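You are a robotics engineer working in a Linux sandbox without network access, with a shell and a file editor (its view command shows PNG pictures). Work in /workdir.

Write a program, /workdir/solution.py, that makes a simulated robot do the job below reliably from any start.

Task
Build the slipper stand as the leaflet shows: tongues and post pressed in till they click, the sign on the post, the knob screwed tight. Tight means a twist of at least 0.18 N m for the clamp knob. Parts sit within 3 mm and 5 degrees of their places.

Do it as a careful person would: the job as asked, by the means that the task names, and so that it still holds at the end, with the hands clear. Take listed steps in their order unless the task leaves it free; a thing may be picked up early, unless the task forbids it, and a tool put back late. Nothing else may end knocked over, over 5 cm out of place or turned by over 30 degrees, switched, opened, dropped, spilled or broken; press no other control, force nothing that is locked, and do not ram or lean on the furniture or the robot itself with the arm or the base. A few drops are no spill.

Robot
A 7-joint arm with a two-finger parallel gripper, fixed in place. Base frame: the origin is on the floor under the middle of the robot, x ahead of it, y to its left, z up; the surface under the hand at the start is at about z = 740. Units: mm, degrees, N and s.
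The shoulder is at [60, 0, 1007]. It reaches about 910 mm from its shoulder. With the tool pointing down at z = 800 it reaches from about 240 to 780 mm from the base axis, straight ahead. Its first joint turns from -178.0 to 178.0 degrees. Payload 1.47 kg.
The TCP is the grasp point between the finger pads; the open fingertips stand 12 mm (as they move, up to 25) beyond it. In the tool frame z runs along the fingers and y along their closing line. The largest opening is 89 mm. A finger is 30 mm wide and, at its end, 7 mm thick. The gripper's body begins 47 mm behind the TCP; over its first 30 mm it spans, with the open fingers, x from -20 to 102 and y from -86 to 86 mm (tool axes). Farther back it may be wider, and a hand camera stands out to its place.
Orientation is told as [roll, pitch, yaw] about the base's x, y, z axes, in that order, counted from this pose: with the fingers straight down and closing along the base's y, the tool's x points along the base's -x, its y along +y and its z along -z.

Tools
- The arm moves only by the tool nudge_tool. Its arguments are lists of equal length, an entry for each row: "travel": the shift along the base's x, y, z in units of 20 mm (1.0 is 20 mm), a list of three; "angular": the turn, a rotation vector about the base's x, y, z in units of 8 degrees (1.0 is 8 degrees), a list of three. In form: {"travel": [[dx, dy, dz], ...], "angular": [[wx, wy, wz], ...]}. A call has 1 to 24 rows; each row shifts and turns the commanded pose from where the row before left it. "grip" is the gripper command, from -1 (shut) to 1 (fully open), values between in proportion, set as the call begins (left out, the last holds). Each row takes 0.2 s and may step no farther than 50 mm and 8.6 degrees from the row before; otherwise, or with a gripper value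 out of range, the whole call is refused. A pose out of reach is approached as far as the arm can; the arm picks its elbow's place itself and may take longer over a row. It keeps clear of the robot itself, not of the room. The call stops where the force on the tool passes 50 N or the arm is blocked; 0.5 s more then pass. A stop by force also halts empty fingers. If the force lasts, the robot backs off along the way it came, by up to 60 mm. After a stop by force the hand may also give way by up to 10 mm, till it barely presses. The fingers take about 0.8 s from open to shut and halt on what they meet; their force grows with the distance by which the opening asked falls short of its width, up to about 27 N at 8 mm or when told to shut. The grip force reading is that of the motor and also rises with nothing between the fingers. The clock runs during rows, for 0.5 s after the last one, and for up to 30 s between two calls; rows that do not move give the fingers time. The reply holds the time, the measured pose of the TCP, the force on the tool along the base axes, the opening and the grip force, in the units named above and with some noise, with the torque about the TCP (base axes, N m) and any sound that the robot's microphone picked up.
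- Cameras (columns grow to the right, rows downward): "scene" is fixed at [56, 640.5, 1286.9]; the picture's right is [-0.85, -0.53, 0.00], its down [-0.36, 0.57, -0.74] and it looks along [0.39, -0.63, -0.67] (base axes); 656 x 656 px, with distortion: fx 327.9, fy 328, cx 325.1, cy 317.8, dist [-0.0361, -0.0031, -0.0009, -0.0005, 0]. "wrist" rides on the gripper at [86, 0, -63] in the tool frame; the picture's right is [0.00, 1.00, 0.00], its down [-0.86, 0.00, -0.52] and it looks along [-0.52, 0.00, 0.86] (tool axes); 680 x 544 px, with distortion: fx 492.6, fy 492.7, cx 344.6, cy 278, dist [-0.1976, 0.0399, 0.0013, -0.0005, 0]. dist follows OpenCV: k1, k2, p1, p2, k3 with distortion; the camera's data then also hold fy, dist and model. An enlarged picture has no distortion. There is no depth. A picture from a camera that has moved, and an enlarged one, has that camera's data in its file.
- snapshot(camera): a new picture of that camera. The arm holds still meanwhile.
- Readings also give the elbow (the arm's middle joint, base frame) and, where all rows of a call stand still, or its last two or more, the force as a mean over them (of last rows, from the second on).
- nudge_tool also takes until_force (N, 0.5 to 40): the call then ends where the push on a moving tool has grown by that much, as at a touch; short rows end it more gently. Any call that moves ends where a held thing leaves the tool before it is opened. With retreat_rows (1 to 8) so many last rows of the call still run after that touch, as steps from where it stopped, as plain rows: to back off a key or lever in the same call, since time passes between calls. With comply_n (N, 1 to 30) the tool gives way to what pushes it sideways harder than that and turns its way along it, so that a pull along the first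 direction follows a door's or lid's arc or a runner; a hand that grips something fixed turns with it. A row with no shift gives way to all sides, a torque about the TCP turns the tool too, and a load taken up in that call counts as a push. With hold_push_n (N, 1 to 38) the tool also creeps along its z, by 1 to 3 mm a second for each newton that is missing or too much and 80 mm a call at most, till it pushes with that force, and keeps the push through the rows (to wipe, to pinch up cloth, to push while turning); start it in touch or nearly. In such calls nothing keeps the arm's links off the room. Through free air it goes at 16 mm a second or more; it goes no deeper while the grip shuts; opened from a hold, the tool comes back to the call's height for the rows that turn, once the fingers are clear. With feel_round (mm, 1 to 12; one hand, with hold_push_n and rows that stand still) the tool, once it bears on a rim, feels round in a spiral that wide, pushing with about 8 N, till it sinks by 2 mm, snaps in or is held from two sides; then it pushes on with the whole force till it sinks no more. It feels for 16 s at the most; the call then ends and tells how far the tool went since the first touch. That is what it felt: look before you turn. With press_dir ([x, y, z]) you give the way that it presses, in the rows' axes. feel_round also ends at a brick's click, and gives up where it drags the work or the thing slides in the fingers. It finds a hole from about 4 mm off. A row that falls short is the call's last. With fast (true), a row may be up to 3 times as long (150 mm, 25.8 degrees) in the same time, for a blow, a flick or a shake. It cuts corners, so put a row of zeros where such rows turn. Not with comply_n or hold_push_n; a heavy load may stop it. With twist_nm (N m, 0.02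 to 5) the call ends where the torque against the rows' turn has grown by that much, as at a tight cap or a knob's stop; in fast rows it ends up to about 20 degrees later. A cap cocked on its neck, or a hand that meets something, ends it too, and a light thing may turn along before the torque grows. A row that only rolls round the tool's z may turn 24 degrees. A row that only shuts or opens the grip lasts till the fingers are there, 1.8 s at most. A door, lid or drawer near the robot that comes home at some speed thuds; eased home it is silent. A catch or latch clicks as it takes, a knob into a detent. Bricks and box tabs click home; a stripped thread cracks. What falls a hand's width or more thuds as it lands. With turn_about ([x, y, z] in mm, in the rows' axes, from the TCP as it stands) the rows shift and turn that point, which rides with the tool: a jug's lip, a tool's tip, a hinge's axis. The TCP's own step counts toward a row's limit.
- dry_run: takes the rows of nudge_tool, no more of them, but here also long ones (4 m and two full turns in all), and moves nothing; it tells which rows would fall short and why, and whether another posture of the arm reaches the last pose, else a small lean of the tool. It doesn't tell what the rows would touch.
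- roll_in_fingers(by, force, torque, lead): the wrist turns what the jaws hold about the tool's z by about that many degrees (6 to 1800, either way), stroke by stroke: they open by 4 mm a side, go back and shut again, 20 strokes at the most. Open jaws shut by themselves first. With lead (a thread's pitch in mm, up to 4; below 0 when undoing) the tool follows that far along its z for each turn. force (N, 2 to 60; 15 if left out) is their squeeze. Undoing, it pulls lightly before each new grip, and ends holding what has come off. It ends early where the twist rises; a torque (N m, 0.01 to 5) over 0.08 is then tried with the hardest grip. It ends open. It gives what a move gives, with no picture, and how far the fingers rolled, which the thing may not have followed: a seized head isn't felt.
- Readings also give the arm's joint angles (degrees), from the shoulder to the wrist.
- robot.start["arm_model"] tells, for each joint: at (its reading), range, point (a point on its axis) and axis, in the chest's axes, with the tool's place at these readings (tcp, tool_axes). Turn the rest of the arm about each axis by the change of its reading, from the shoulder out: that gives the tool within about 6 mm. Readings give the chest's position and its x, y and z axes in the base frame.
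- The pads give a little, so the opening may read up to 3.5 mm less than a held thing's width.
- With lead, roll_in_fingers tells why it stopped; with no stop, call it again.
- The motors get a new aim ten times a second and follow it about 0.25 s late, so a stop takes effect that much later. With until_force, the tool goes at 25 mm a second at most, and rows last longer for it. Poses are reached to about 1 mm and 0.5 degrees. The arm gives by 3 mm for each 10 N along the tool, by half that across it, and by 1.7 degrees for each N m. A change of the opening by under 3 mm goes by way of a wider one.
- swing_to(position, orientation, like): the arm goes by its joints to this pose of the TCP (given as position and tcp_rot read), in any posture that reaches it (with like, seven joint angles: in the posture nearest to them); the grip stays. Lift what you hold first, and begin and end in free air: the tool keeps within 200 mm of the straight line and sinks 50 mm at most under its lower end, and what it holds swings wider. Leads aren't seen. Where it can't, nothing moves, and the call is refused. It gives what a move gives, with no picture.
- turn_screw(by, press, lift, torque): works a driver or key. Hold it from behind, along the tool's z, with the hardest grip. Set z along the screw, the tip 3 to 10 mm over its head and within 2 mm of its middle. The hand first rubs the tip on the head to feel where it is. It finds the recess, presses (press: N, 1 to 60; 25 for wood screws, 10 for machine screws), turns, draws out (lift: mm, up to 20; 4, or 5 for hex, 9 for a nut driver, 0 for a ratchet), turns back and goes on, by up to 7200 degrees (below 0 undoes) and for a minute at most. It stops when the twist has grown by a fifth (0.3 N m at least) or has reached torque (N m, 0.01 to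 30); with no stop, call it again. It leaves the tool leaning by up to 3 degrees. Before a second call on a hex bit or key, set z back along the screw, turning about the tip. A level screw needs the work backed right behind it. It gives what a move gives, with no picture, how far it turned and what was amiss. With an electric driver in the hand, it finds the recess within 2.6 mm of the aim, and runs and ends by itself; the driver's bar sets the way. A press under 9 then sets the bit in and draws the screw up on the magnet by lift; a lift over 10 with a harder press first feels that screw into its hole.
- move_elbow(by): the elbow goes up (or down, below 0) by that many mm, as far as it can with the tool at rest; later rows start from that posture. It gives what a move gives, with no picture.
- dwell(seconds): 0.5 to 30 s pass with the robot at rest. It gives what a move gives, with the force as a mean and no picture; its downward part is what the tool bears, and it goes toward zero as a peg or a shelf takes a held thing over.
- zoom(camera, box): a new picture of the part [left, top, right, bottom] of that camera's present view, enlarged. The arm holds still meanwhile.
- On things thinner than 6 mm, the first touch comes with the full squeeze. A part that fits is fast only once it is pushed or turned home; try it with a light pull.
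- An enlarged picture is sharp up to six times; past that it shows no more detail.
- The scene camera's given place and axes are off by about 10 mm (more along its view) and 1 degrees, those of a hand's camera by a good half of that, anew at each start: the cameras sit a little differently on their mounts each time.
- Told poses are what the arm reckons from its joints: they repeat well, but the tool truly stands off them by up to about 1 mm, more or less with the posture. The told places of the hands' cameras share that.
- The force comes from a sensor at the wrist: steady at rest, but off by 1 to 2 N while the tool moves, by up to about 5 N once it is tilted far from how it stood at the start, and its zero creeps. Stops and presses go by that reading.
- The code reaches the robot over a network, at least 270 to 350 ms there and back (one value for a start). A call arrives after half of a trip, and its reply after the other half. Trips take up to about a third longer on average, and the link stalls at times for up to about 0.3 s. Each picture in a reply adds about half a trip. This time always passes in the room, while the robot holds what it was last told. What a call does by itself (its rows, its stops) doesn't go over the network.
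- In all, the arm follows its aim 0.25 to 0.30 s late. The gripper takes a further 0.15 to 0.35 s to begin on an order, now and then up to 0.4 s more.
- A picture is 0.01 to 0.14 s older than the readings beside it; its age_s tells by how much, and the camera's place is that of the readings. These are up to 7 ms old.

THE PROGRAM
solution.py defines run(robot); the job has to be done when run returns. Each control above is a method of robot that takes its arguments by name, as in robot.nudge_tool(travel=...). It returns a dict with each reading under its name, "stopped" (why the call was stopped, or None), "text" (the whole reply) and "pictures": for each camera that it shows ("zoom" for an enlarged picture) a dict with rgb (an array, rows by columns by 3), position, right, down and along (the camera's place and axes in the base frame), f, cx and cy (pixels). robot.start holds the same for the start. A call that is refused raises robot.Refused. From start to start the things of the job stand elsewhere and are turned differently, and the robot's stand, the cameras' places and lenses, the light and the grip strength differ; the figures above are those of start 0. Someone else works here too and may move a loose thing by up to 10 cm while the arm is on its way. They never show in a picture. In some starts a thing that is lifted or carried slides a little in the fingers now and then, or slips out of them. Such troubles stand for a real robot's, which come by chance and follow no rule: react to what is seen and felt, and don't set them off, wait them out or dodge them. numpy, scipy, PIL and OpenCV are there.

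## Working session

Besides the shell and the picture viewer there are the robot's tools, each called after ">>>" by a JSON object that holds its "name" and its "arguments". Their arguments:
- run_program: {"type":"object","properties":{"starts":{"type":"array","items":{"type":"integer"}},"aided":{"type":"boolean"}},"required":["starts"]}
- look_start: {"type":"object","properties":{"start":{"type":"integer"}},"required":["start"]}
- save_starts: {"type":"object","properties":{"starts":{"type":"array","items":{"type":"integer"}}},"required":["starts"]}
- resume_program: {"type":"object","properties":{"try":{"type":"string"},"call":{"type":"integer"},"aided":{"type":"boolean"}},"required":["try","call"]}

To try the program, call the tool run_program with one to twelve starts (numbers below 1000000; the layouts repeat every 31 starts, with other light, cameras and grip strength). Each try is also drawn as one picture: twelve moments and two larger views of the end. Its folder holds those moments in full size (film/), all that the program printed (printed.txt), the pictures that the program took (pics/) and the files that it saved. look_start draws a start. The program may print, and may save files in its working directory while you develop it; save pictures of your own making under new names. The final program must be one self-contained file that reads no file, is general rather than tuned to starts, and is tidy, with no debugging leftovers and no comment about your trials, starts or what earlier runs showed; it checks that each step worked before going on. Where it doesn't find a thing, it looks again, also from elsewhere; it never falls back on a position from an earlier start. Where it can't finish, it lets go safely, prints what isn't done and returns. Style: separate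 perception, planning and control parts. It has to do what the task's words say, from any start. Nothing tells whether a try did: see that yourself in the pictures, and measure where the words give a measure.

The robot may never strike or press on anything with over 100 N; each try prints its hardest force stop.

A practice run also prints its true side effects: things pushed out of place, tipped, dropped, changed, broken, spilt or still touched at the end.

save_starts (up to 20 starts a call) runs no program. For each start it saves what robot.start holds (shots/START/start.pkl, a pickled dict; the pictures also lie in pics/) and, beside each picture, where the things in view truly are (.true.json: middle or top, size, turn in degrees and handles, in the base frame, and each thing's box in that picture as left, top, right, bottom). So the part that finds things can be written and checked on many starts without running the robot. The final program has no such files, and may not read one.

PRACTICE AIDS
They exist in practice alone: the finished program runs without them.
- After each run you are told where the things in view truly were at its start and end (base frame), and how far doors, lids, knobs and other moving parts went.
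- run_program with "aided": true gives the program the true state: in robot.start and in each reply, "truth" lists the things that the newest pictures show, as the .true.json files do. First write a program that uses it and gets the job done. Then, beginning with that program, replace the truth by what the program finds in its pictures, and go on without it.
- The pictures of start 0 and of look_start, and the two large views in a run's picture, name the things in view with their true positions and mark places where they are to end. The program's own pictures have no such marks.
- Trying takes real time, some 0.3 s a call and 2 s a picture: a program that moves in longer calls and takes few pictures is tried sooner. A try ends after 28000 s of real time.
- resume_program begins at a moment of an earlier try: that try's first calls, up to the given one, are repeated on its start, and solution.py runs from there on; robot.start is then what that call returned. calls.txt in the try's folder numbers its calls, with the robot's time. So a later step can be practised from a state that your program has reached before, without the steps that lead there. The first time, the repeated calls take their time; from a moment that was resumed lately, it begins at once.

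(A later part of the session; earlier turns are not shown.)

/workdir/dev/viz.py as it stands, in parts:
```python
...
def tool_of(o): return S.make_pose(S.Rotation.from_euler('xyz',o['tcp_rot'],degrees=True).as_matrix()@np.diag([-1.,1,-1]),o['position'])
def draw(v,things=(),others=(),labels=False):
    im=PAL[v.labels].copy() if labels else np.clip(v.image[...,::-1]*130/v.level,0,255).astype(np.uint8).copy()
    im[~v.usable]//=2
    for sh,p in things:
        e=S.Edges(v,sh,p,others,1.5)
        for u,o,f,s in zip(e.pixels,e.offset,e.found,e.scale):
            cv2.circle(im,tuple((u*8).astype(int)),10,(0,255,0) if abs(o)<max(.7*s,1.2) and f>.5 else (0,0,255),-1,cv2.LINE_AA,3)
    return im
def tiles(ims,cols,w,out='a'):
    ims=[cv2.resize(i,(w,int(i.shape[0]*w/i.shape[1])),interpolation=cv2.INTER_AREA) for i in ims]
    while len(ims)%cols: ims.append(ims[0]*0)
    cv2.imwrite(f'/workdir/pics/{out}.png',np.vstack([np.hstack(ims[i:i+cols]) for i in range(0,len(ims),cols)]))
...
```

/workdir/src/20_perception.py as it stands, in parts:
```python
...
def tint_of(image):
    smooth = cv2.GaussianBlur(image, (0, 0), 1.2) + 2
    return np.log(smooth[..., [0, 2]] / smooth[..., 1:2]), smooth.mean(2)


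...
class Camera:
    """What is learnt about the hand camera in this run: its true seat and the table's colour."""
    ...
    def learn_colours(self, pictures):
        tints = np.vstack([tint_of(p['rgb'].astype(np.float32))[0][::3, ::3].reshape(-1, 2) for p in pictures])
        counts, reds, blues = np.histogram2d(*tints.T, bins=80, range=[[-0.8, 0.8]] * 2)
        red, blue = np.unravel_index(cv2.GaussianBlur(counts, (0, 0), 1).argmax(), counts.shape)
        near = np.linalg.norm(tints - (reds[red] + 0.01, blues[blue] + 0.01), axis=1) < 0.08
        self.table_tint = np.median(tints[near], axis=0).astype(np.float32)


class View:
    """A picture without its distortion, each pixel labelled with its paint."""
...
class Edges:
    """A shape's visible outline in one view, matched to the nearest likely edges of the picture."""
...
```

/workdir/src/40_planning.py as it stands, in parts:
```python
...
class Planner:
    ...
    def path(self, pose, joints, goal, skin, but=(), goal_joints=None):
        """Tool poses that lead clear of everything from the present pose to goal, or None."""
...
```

```bash
cd /workdir; head -c 14000 runs/009_start6/printed.txt; ls runs/009_start6
```

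```text
   #1 nudge23  t: 5.4 [381.4, -239.0, 1124.8] [-0.2, 35.9, 147.7] force: [0.5, -0.8, -0.3] w: 88.8 q: [-3.5, -47.0, -25.1, 140.0, -27.8, 49.6, 16.7] 
   keys {'stopped', 't', 'gripper_width', 'elbow', 'grasp_force', 'moment', 'force', 'joint angles', 'pictures', 'mean force', 'position', 'chest axes', 'chest position', 'text', 'tcp_rot', "joints allow a turn about the tool's z of"}
   #2 snap
   #3 nudge9  t: 8.6 [449.5, 0.5, 1125.3] [0.1, 36.2, -179.8] force: [0.7, -0.4, 0.1] w: 88.8 q: [17.3, -45.7, -12.7, 142.4, -16.7, 47.1, 12.8] 
   #4 snap
   #5 nudge9  t: 11.8 [382.0, 238.3, 1125.2] [0.3, 36.0, -147.9] force: [0.7, -0.2, 0.5] w: 88.8 q: [38.8, -41.7, -0.5, 141.2, -6.0, 44.9, 9.2] 
   #6 snap
  find_parts 2.1s [('long tongue', ([681.7, 289.1, 746.0], [-0.0, -1.0, 0.0])), ('long tongue', ([655.5, -201.5, 746.0], [-0.0, -1.0, -0.0])), ('short tongue', ([641.4, 181.1, 746.0], [-0.0, -1.0, -0.0])), ('short tongue', ([642.8, -322.0, 746.0], [-0.0, -1.0, 0.0])), ('post', ([708.3, -21.8, 749.0], [-0.0, -1.0, 0.0])), ('sign', ([429.6, -124.4, 758.0], [-0.0, -0.0, 1.0])), ('knob', ([529.9, 263.1, 754.0], [0.0, 0.0, -1.0]))]
   #7 nudge15  t: 19.7 [510.2, 73.7, 937.1] [-0.5, 30.7, 122.8] force: [0.3, -0.5, -0.4] w: 88.8 q: [3.5, -4.7, 17.3, 131.9, -37.5, 51.6, 101.5] 
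   #8 snap
   #9 nudge21  t: 25.9 [514.9, -21.8, 938.1] [0.4, 31.2, -117.1] force: [0.6, 0.0, 0.4] w: 88.8 q: [-2.0, -5.0, -12.5, 132.3, 38.6, 51.6, -101.6] 
   #10 snap
   #11 nudge10  t: 29.8 [563.5, 36.9, 945.0] [-0.1, 4.9, -157.1] force: [0.3, 0.0, -0.2] w: 88.8 q: [6.4, 4.6, -2.9, 116.4, 2.4, 54.4, -20.7] 
   #12 snap
   #13 nudge11  t: 33.9 [451.6, -9.2, 918.2] [0.1, 45.0, -156.9] force: [0.8, -0.4, 0.3] w: 88.8 q: [14.8, -27.9, -14.7, 162.9, 77.5, 10.1, -97.5] 
   #14 snap
  find_parts 3.1s [('long tongue', ([678.1, 286.0, 746.2], [-0.0, -1.0, -0.0])), ('long tongue', ([650.2, -202.6, 746.2], [-0.0, -1.0, -0.0])), ('short tongue', ([638.3, 178.0, 746.2], [0.0, -1.0, -0.0])), ('short tongue', ([638.1, -323.6, 746.2], [-0.0, -1.0, -0.0])), ('post', ([703.7, -21.4, 749.2], [-0.0, -1.0, 0.0])), ('sign', ([424.5, -121.2, 758.3], [0.0, -0.0, 1.0])), ('knob', ([522.8, 259.6, 754.2], [0.0, -0.0, 1.0]))]
  get_bearings 9.1s (array([ 1.9 ,  3.03, -3.66, -0.27, -0.14, -0.1 ]), array([ 534.44,   26.33,  766.25,    0.  ,    0.  , -179.73]))
STEP long tongue
  relay 0.9s (array([  0.  , -20.53, 130.69, -58.11, -58.11, -75.73]), np.float64(78.0), 0.14, array([ 296.53,  524.3 ,  746.25,  -39.46,  102.8 , -102.8 ]))
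   #15 nudge1 {'grip': 0.7567567567567568} t: 40.6 [451.5, -9.1, 918.2] [0.1, 45.0, -157.0] force: [0.9, -0.3, 0.3] w: 78.1 q: [14.7, -27.9, -14.7, 162.9, 77.5, 10.1, -97.5] 
   #16 nudge15  t: 44.6 [718.2, 288.4, 812.6] [0.0, 15.1, -177.3] force: [0.3, -0.2, 0.2] w: 78.1 q: [36.1, 50.8, -16.3, 73.8, 9.3, 43.0, 18.4] 
   #17 snap
  fit sight long tongue d [ 0.27  0.   -4.93 -0.   -0.05 -0.  ] seen 0.66 agree 1.00
   #18 nudge4  t: 47.0 [713.5, 286.7, 797.0] [0.0, 15.0, -177.3] force: [0.2, 0.2, -0.1] w: 78.1 q: [36.2, 51.1, -16.0, 76.0, 9.5, 40.6, 18.4] 
   #19 nudge10 {'until_force': 5} t: 49.8 [713.9, 287.9, 766.2] [0.0, 15.0, -177.3] force: [0.5, -0.3, -0.2] w: 78.1 q: [35.8, 54.3, -15.3, 75.6, 9.8, 37.8, 18.5] 
   #20 nudge1 {'grip': -1.0} t: 52.2 [714.0, 287.9, 766.3] [0.0, 15.0, -177.4] force: [0.8, -0.3, 0.3] w: 52.0 q: [35.8, 54.3, -15.3, 75.6, 9.8, 37.7, 18.5] 
   #21 nudge5  t: 54.1 [714.3, 287.6, 796.5] [0.0, 15.1, -177.4] force: [0.8, -0.4, -0.8] w: 52.0 q: [37.2, 51.6, -17.4, 75.6, 11.1, 40.8, 17.6] 
   #22 nudge14  t: 57.9 [383.8, 426.9, 796.9] [0.1, 14.8, 132.3] force: [0.3, -0.1, -0.7] w: 52.0 q: [87.8, 32.9, -33.5, 108.7, 4.5, 47.2, 102.7] 
   #23 snap
  fit feel_out long tongue d [ 1.43  1.51 -0.95  0.39 -0.3  -0.7 ] seen 0.31 agree 1.00
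   #24 nudge8 {'until_force': 3.0} t: 61.0 [383.7, 427.1, 767.0] [0.1, 14.8, 132.3] force: [0.4, -0.1, -1.0] w: 52.0 q: [86.5, 36.4, -31.8, 109.0, 5.9, 43.7, 102.4] 
   #25 nudge1 {'grip': 0.5315315315315317} t: 62.5 [383.8, 427.2, 767.2] [0.1, 14.8, 131.8] force: [0.3, -0.3, -0.2] w: 68.5 q: [86.5, 36.4, -31.9, 108.9, 6.0, 43.9, 102.8] 
   #26 nudge5  t: 64.3 [384.1, 427.0, 812.2] [0.1, 14.8, 131.8] force: [0.6, -0.2, -0.6] w: 68.5 q: [88.0, 31.3, -33.8, 108.1, 3.5, 49.3, 103.4] 
   #27 nudge1 {'grip': 0.7567567567567568} t: 65.9 [384.1, 427.0, 812.1] [0.1, 14.8, 131.8] force: [0.4, -0.2, -0.7] w: 78.4 q: [88.0, 31.3, -33.8, 108.1, 3.5, 49.3, 103.4] 
   #28 nudge24  t: 71.8 [372.7, 424.2, 861.6] [-19.9, 38.1, -72.7] force: [0.6, 0.6, -0.1] w: 78.4 q: [30.7, 24.2, 8.5, 109.4, 44.0, 62.8, -102.0] 
   #29 nudge7  t: 74.1 [380.3, 428.9, 812.6] [0.2, 48.2, -47.2] force: [0.7, 1.3, 0.3] w: 78.4 q: [25.6, 31.5, 12.7, 110.0, 51.0, 58.0, -131.5] 
   #30 snap
  fit sight long tongue d [-1.92  0.    2.04 -0.    0.5  -0.  ] seen 0.85 agree 0.99
   #31 nudge4  t: 76.4 [382.9, 428.2, 797.3] [0.0, 47.7, -47.8] force: [0.7, 0.6, 0.1] w: 78.4 q: [25.7, 33.3, 12.7, 109.7, 51.2, 56.4, -132.2] 
   #32 nudge9 {'until_force': 5} t: 79.1 [383.6, 428.0, 767.3] [0.1, 48.2, -47.8] force: [0.8, 0.9, 0.2] w: 78.4 q: [25.3, 37.6, 13.1, 108.6, 52.0, 54.4, -135.0] 
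   #33 nudge1 {'grip': -1.0} t: 81.4 [383.6, 428.0, 767.5] [0.0, 48.2, -47.8] force: [0.9, 0.9, 0.2] w: 52.0 q: [25.3, 37.6, 13.1, 108.6, 52.0, 54.4, -134.9] 
   #34 nudge5  t: 83.3 [383.4, 428.0, 797.4] [0.0, 48.1, -47.8] force: [0.7, 0.8, -0.4] w: 52.0 q: [24.9, 33.6, 13.3, 109.6, 51.1, 56.5, -132.4] 
   #35 nudge20  t: 88.4 [599.9, 55.0, 929.8] [-0.3, -42.0, -89.6] force: [0.2, -0.3, -1.7] w: 52.0 q: [40.1, 28.1, -23.2, 94.3, -29.8, 76.3, -60.7] 
   #36 snap
  fit feel_out long tongue d [ 1.02  1.09  0.17  0.06 -0.05 -0.87] seen 0.66 agree 0.97
  fit check_base base d [-0.33 -0.09 -0.11 -0.    0.   -0.19] seen 0.23 agree 1.00
   #37 nudge6 {'until_force': 8} t: 92.7 [601.3, 6.8, 899.8] [0.1, -41.8, -89.4] force: [0.5, -0.5, -1.6] w: 52.0 q: [36.6, 27.2, -24.5, 101.2, -32.3, 67.8, -60.9] 
   #38 snap
  fit feel_out long tongue d [-0.01  0.38 -0.47  0.21  0.04  0.16] seen 0.66 agree 0.94
  fit check_base base d [-0.18  0.13 -0.05 -0.    0.    0.06] seen 0.18 agree 0.99
   #39 nudge4 {'until_force': 8} t: 95.1 [601.7, 6.2, 899.9] [0.1, -41.8, -88.9] force: [0.4, -0.3, -1.8] w: 52.0 q: [36.6, 26.9, -24.5, 101.6, -32.6, 67.3, -61.1] 
   #40 nudge12 {'until_force': 5.0} t: 97.3 [601.9, 6.0, 893.7] [0.1, -41.9, -88.9] force: [0.2, -1.2, -0.4] w: 52.0 q: [36.4, 27.5, -24.3, 101.8, -32.7, 66.8, -60.6] stopped in row 7: touch STOPPED
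   keys {'stopped in row 7'}
   #41 nudge4  t: 99.1 [601.8, 6.6, 899.6] [0.2, -41.8, -88.9] force: [0.4, -0.7, -1.7] w: 52.0 q: [36.5, 26.9, -24.3, 101.6, -32.7, 67.4, -61.0] 
   #42 snap
  fit feel_out long tongue d [ 0.46  0.28  0.15 -0.04 -0.08 -0.1 ] seen 0.66 agree 0.92
  fit check_base base d [0.07 0.06 0.   0.   0.   0.01] seen 0.17 agree 1.00
   #43 nudge12 {'until_force': 5.0} t: 102.0 [601.7, 6.0, 893.7] [0.1, -41.9, -88.9] force: [0.2, -0.7, -0.8] w: 52.0 q: [36.3, 27.5, -24.2, 101.8, -32.8, 66.8, -60.6] stopped in row 7: touch STOPPED
   #44 nudge4  t: 103.6 [601.7, 6.5, 899.8] [0.1, -41.8, -88.9] force: [0.4, -0.6, -1.7] w: 52.0 q: [36.3, 26.9, -24.1, 101.5, -32.7, 67.5, -61.0] 
   #45 snap
  fit feel_out long tongue d [-0.56  0.06 -0.48  0.14  0.14  0.48] seen 0.66 agree 0.94
  fit check_base base d [-0.03  0.06  0.02  0.    0.   -0.01] seen 0.17 agree 1.00
   #46 nudge4 {'until_force': 8} t: 106.1 [602.0, 6.7, 900.7] [0.2, -41.8, -89.6] force: [0.3, -0.2, -2.0] w: 52.0 q: [36.2, 27.2, -24.1, 101.0, -32.3, 68.1, -60.8] 
   #47 nudge12 {'until_force': 5.0} t: 109.3 [601.6, 5.7, 879.1] [0.2, -41.8, -89.7] force: [-1.3, -1.5, 2.0] w: 52.0 q: [35.7, 29.0, -23.8, 101.9, -32.4, 65.7, -59.4] heard: snap 
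   keys {'heard'}
   #48 nudge1 {'grip': 0.5765765765765767} t: 111.3 [601.5, 5.7, 879.0] [0.2, -41.8, -89.7] force: [0.3, -0.6, -1.3] w: 70.1 q: [35.7, 29.0, -23.8, 102.0, -32.4, 65.7, -59.3] 
   #49 nudge6  t: 113.4 [601.8, 43.2, 919.2] [0.2, -41.8, -89.7] force: [0.4, -0.3, -1.1] w: 70.1 q: [38.2, 27.7, -22.3, 96.3, -31.0, 73.6, -60.2] 
STEP long tongue
  relay 1.0s (array([  0.  , -17.41, 122.  , -69.28, -69.28, -69.28]), np.float64(78.0), 0.0, array([ 614.35, -140.2 ,  746.25,  -45.48,  -97.52,   97.52]))
   #50 nudge1 {'grip': 0.7567567567567568} t: 116.1 [601.7, 43.1, 919.1] [0.2, -41.8, -89.7] force: [0.6, -0.2, -1.3] w: 78.1 q: [38.2, 27.7, -22.3, 96.4, -31.0, 73.6, -60.2] 
   #51 nudge24  t: 122.1 [681.0, -205.7, 808.2] [0.1, 0.0, 173.7] force: [0.9, 0.0, -0.5] w: 78.1 q: [1.8, 50.3, -30.1, 75.3, 26.1, 61.2, -25.5] 
   #52 nudge1  t: 123.1 [681.2, -205.8, 808.3] [0.0, 0.0, 173.7] force: [0.6, -0.1, -0.6] w: 78.1 q: [1.7, 50.3, -30.1, 75.3, 26.0, 61.2, -25.5] 
   #53 snap
  fit sight long tongue d [ 0.37  0.01 -1.46 -0.   -0.03  0.  ] seen 1.00 agree 0.81
Traceback (most recent call last):
  File "solution.py", line 1450, in run
    b.mount(*step)
    ~~~~~~~^^^^^^^
  File "solution.py", line 1377, in mount
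    self.take(part, world.base @ seat)
    ~~~~~~~~~^^^^^^^^^^^^^^^^^^^^^^^^^
  File "solution.py", line 1298, in take
    self.pick(part, plan[0])
    ~~~~~~~~~^^^^^^^^^^^^^^^
  File "solution.py", line 1255, in pick
    raise Setback(f'the {part.shape.name} is no longer where it was')
<run_path>.Setback: the long tongue is no longer where it was
calls.txt
film
film.png
map.pkl
pics
printed.txt
solution.py
v002.pkl
v004.pkl
v006.pkl
v008.pkl
v010.pkl
v012.pkl
v014.pkl
v017.pkl
v023.pkl
v030.pkl
v036.pkl
v038.pkl
v042.pkl
v045.pkl
v053.pkl
```

View /workdir/runs/009_start6/film.png

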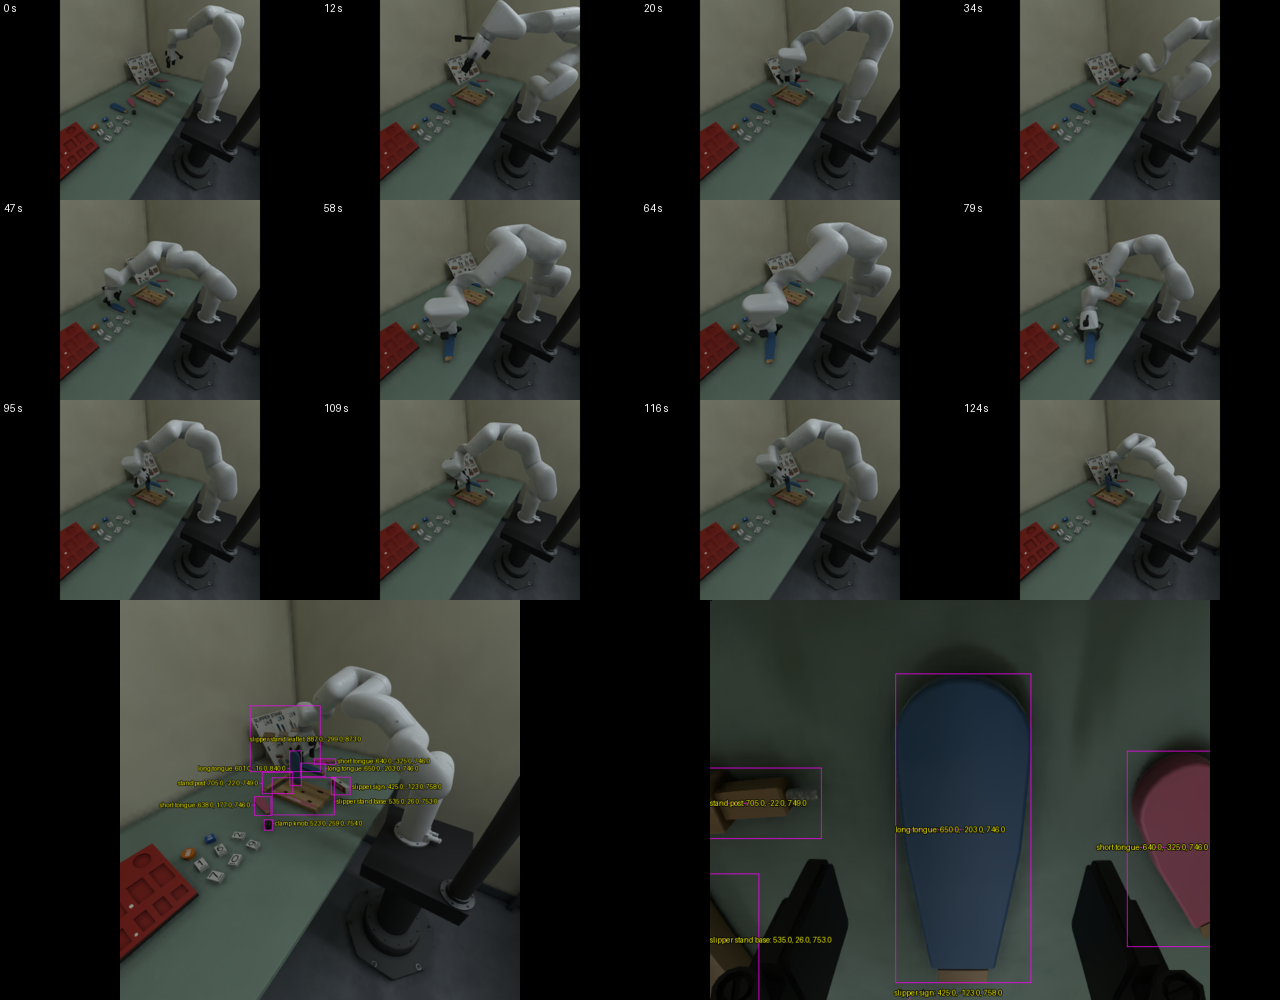

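```bash
cd /workdir; cat >> dev/viz.py <<'E'
SH={s.name:s for s in (S.BASE,S.LONG,S.SHORT,S.POST,S.SIGN,S.KNOB)}
import glob
def rundir(n): return glob.glob(f'/workdir/runs/{int(n):03d}_*')[0]
def load(run,n,final=True):
    d=pickle.load(open(f'{rundir(run)}/v{n:03d}.pkl','rb')); cam=S.Camera(); cam.mount=d['mount']; cam.table_tint=d['tint']
    if d['tint'] is None:
        for f in sorted(glob.glob(f'{rundir(run)}/v*.pkl')):
            e=pickle.load(open(f,'rb'))
            if e['tint'] is not None: cam.table_tint=e['tint']; break
        else: cam.learn_colours([d['pic']])
    v=S.View(cam,d['pic'],tool_of(dict(tcp_rot=d['rot'],position=d['pos'])),d['w']); v.d=d
    v.things=[(SH[n],p) for n,p in d['things']]; v.load=[(SH[d['held']],v.tool@d['in_hand'])] if d['held'] else []
    return v
def show(v,labels=False):
    im=draw(v,labels=labels); al=v.things+v.load
    for t in al:
        e=S.Edges(v,t[0],t[1],[o for o in al if o is not t],1.5)
        for u,o,f,s in zip(e.pixels,e.offset,e.found,e.scale):
            cv2.circle(im,tuple((u*8).astype(int)),10,(0,255,0) if abs(o)<max(.7*s,1.2) and f>.5 else (0,0,255),-1,cv2.LINE_AA,3)
    return im
E
cat > dev/v.py <<'E'
# usage: v.py run cols width n[l] ...   (l = labels)
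from viz import *
run,cols,w=int(sys.argv[1]),int(sys.argv[2]),int(sys.argv[3]); ims=[]
for a in sys.argv[4:]:
    v=load(run,int(a.rstrip('lr'))); im=draw(v) if a.endswith('r') else show(v,a.endswith('l')); cv2.putText(im,a,(5,25),0,.9,(0,255,255),2); ims.append(im)
tiles(ims,cols,w)
E
cd dev; python3 v.py 9 2 800 53 53l 38 45
```

```text
(no output)
```

View /workdir/pics/a.png

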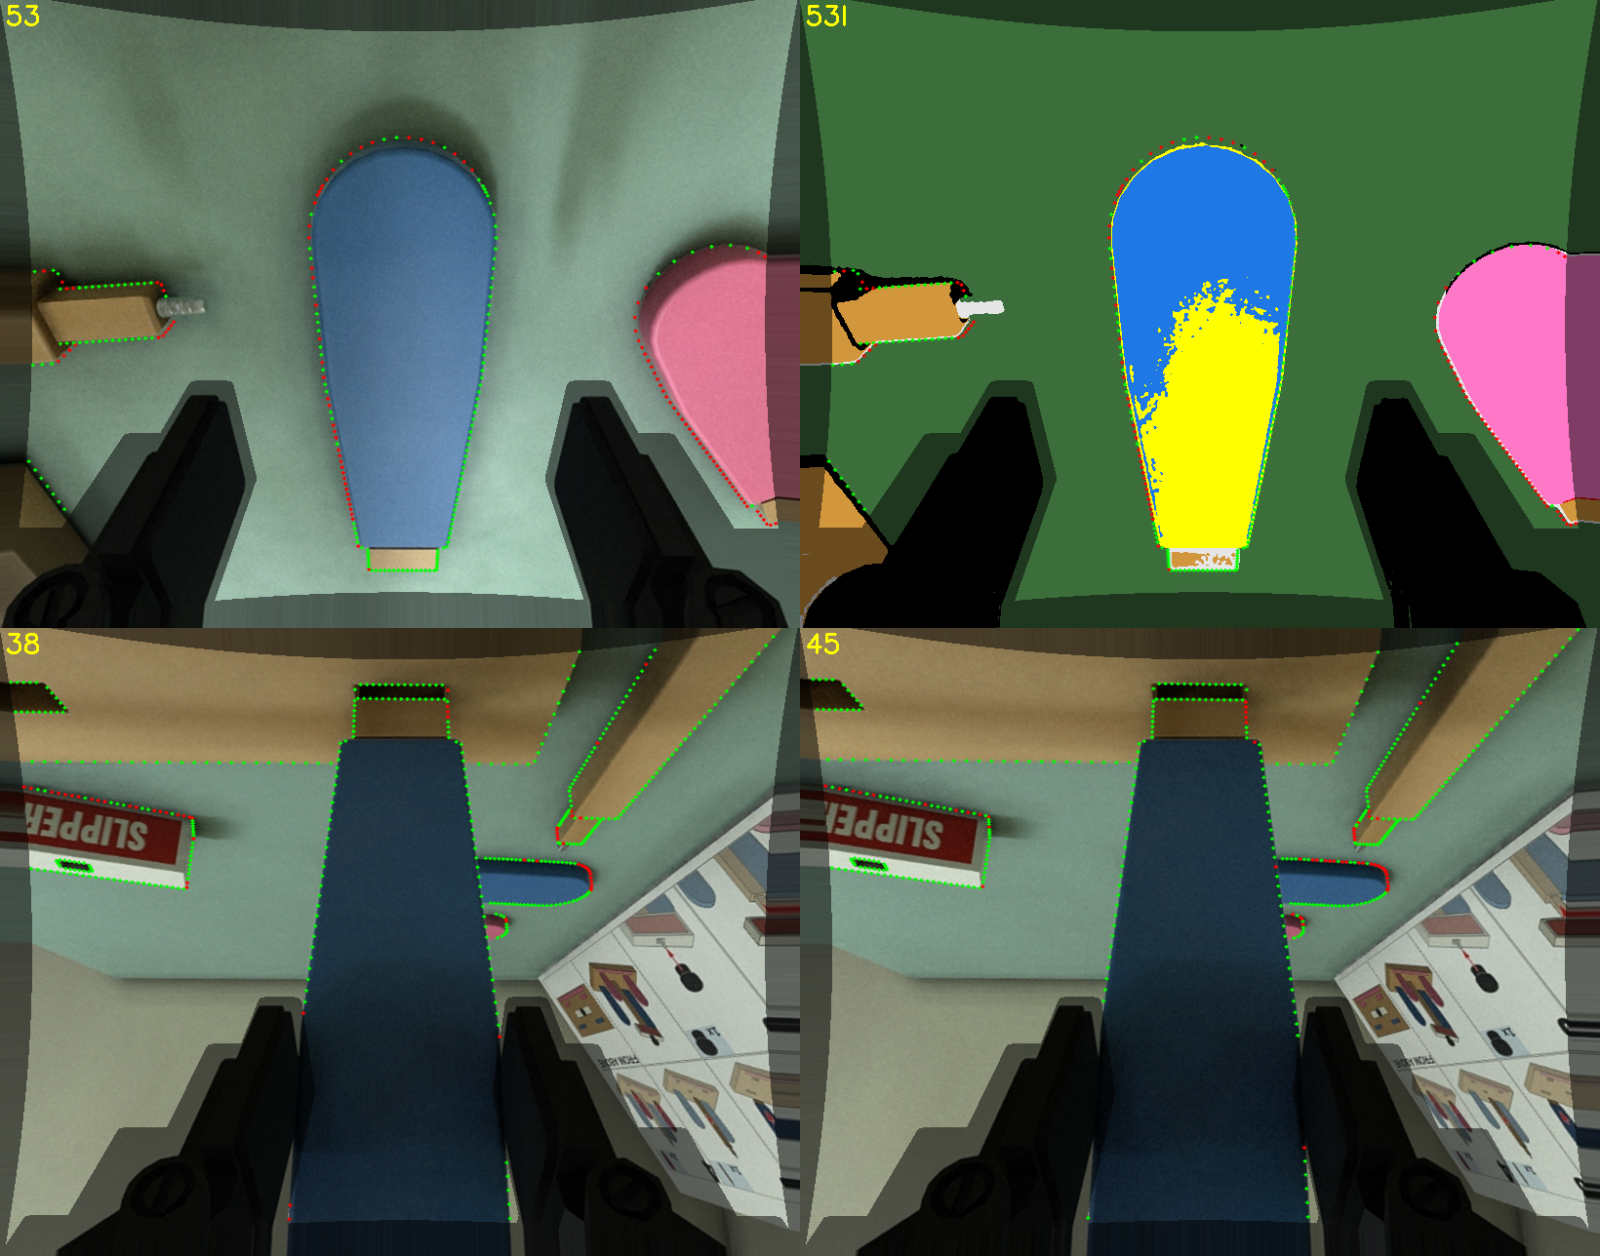

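```bash
cd /workdir/dev; cat > z.py <<'E'
# usage: z.py run x0 y0 x1 y1 n...   zoomed crops with the outlines (raw above, marked below)
from viz import *
run=int(sys.argv[1]); x0,y0,x1,y1=map(int,sys.argv[2:6]); ims=[]; raw=[]
for a in sys.argv[6:]:
    v=load(run,int(a)); k=6; c=v.image[y0:y1,x0:x1,::-1]; im=cv2.resize(np.clip(c*230/np.percentile(c,99),0,255).astype(np.uint8),None,fx=k,fy=k,interpolation=cv2.INTER_CUBIC); raw.append(im.copy())
    al=v.things+v.load
    for t in al:
        e=S.Edges(v,t[0],t[1],[o for o in al if o is not t],1.5)
        if not len(e.points): continue
        for u,o,f,n in zip(e.pixels,e.offset,e.found,e.normal):
            q=lambda p:tuple(((p-(x0,y0)+.5)*k).astype(int))
            cv2.circle(im,q(u),2,(0,255,0) if t[0] is S.BASE else (255,255,0),-1); 
            if f>.3: cv2.circle(im,q(u+o*n),1,(0,0,255),-1)
    ims.append(im)
tiles(raw+ims,len(ims),min(800,1600//len(ims)))
E
python3 z.py 9 340 40 490 140 38 42 45
```

```text
(no output)
```

View /workdir/pics/a.png

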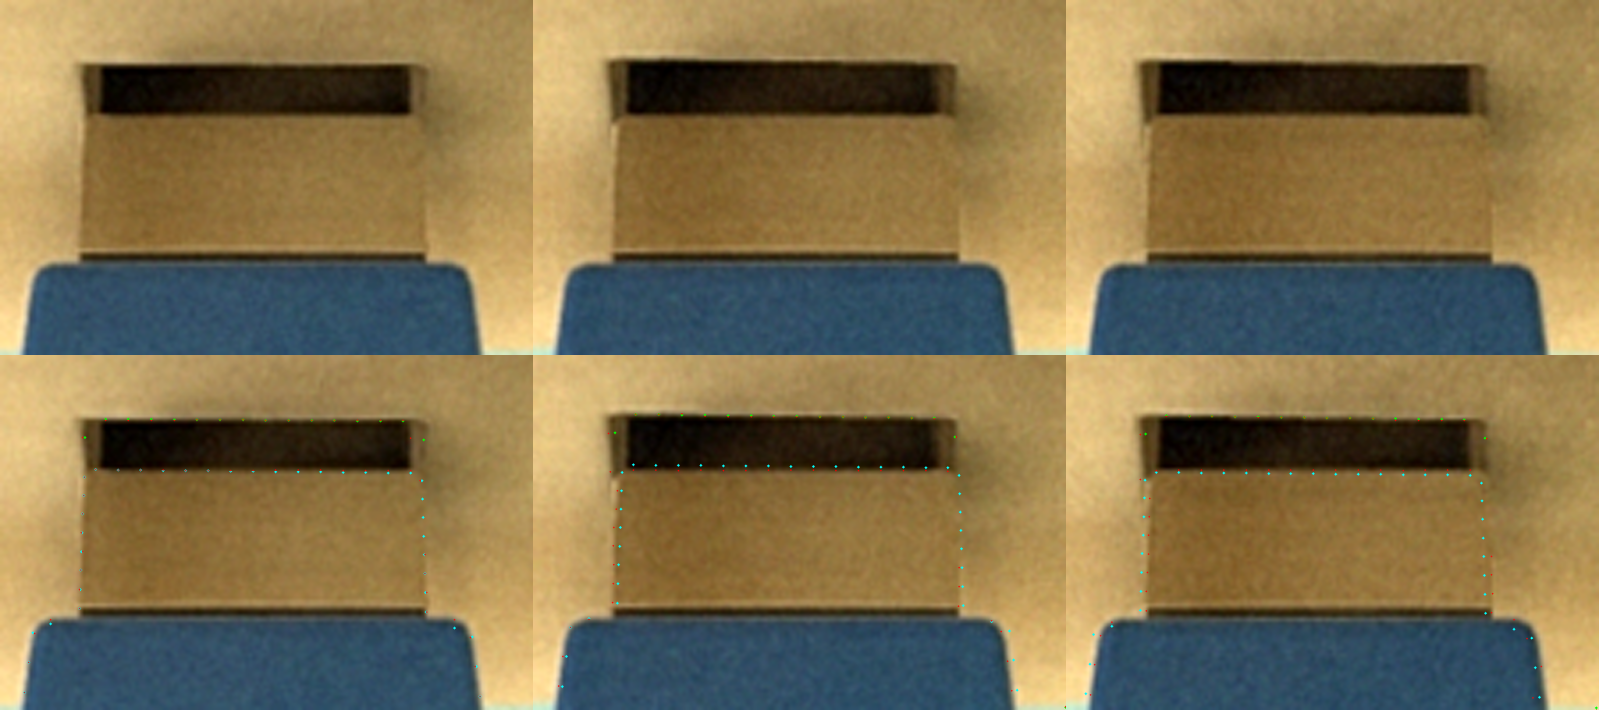

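```bash
cd /workdir/dev; cat > /tmp/t.py <<'E'
import sys; sys.path.insert(0,'/workdir/dev')
from viz import *
v=load(9,53); t,l=S.tint_of(v.image); t-=v.camera.table_tint
for name,(x,y) in dict(top=(410,200),mid=(410,330),low=(420,450),low2=(420,540),tenon=(420,573),table=(420,598),table2=(520,520),tab3=(400,60),pink=(750,400),wood=(100,320),stud=(190,314)).items(): print(name,np.median(t[y-2:y+3,x-2:x+3].reshape(-1,2),0),l[y,x]/v.level, v.image[y,x])
ims=[]
for n in (2,4,6): v=load(9,n); ims+=[draw(v),draw(v,labels=True)]
tiles(ims,2,700)
v=load(9,6); t,l=S.tint_of(v.image); t-=v.camera.table_tint
m=(v.labels==S.OTHER)&v.usable; n,lab,st,c=cv2.connectedComponentsWithStats(m.astype(np.uint8))
for i in range(1,n):
    if st[i,4]>150: print(c[i].round(),st[i,4],np.median(t[lab==i],0),np.median(l[lab==i])/v.level)
E
python3 /tmp/t.py
```

```text
top [-0.23  0.4 ] 0.7927447 [29. 44. 60.]
mid [-0.12  0.36] 0.92531997 [38. 52. 66.]
low [-0.09  0.35] 1.0600214 [45. 60. 77.]
low2 [-0.1   0.35] 1.0850276 [44. 60. 77.]
tenon [ 0.32 -0.11] 1.3847015 [90. 80. 63.]
table [0.02 0.03] 1.4356332 [75. 90. 80.]
table2 [0.01 0.04] 1.4859685 [78. 94. 86.]
tab3 [-0.01 -0.05] 0.81410545 [42. 52. 43.]
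pink [0.79 0.32] 1.313098 [100.  55.  67.]
wood [ 0.39 -0.35] 0.8835777 [64. 52. 32.]
stud [ 0.15 -0.01] 0.8105193 [43. 45. 39.]
[337.  48.] 583 [ 0.75 -1.01] 0.83454967
[528. 125.] 481 [-0.13  0.22] 0.63409513
[400.  79.] 182 [-0.1   0.23] 0.66552055
[ 59. 433.] 5745 [0.1  0.19] 0.838717
[285. 579.] 3388 [0.1  0.18] 0.758872
```

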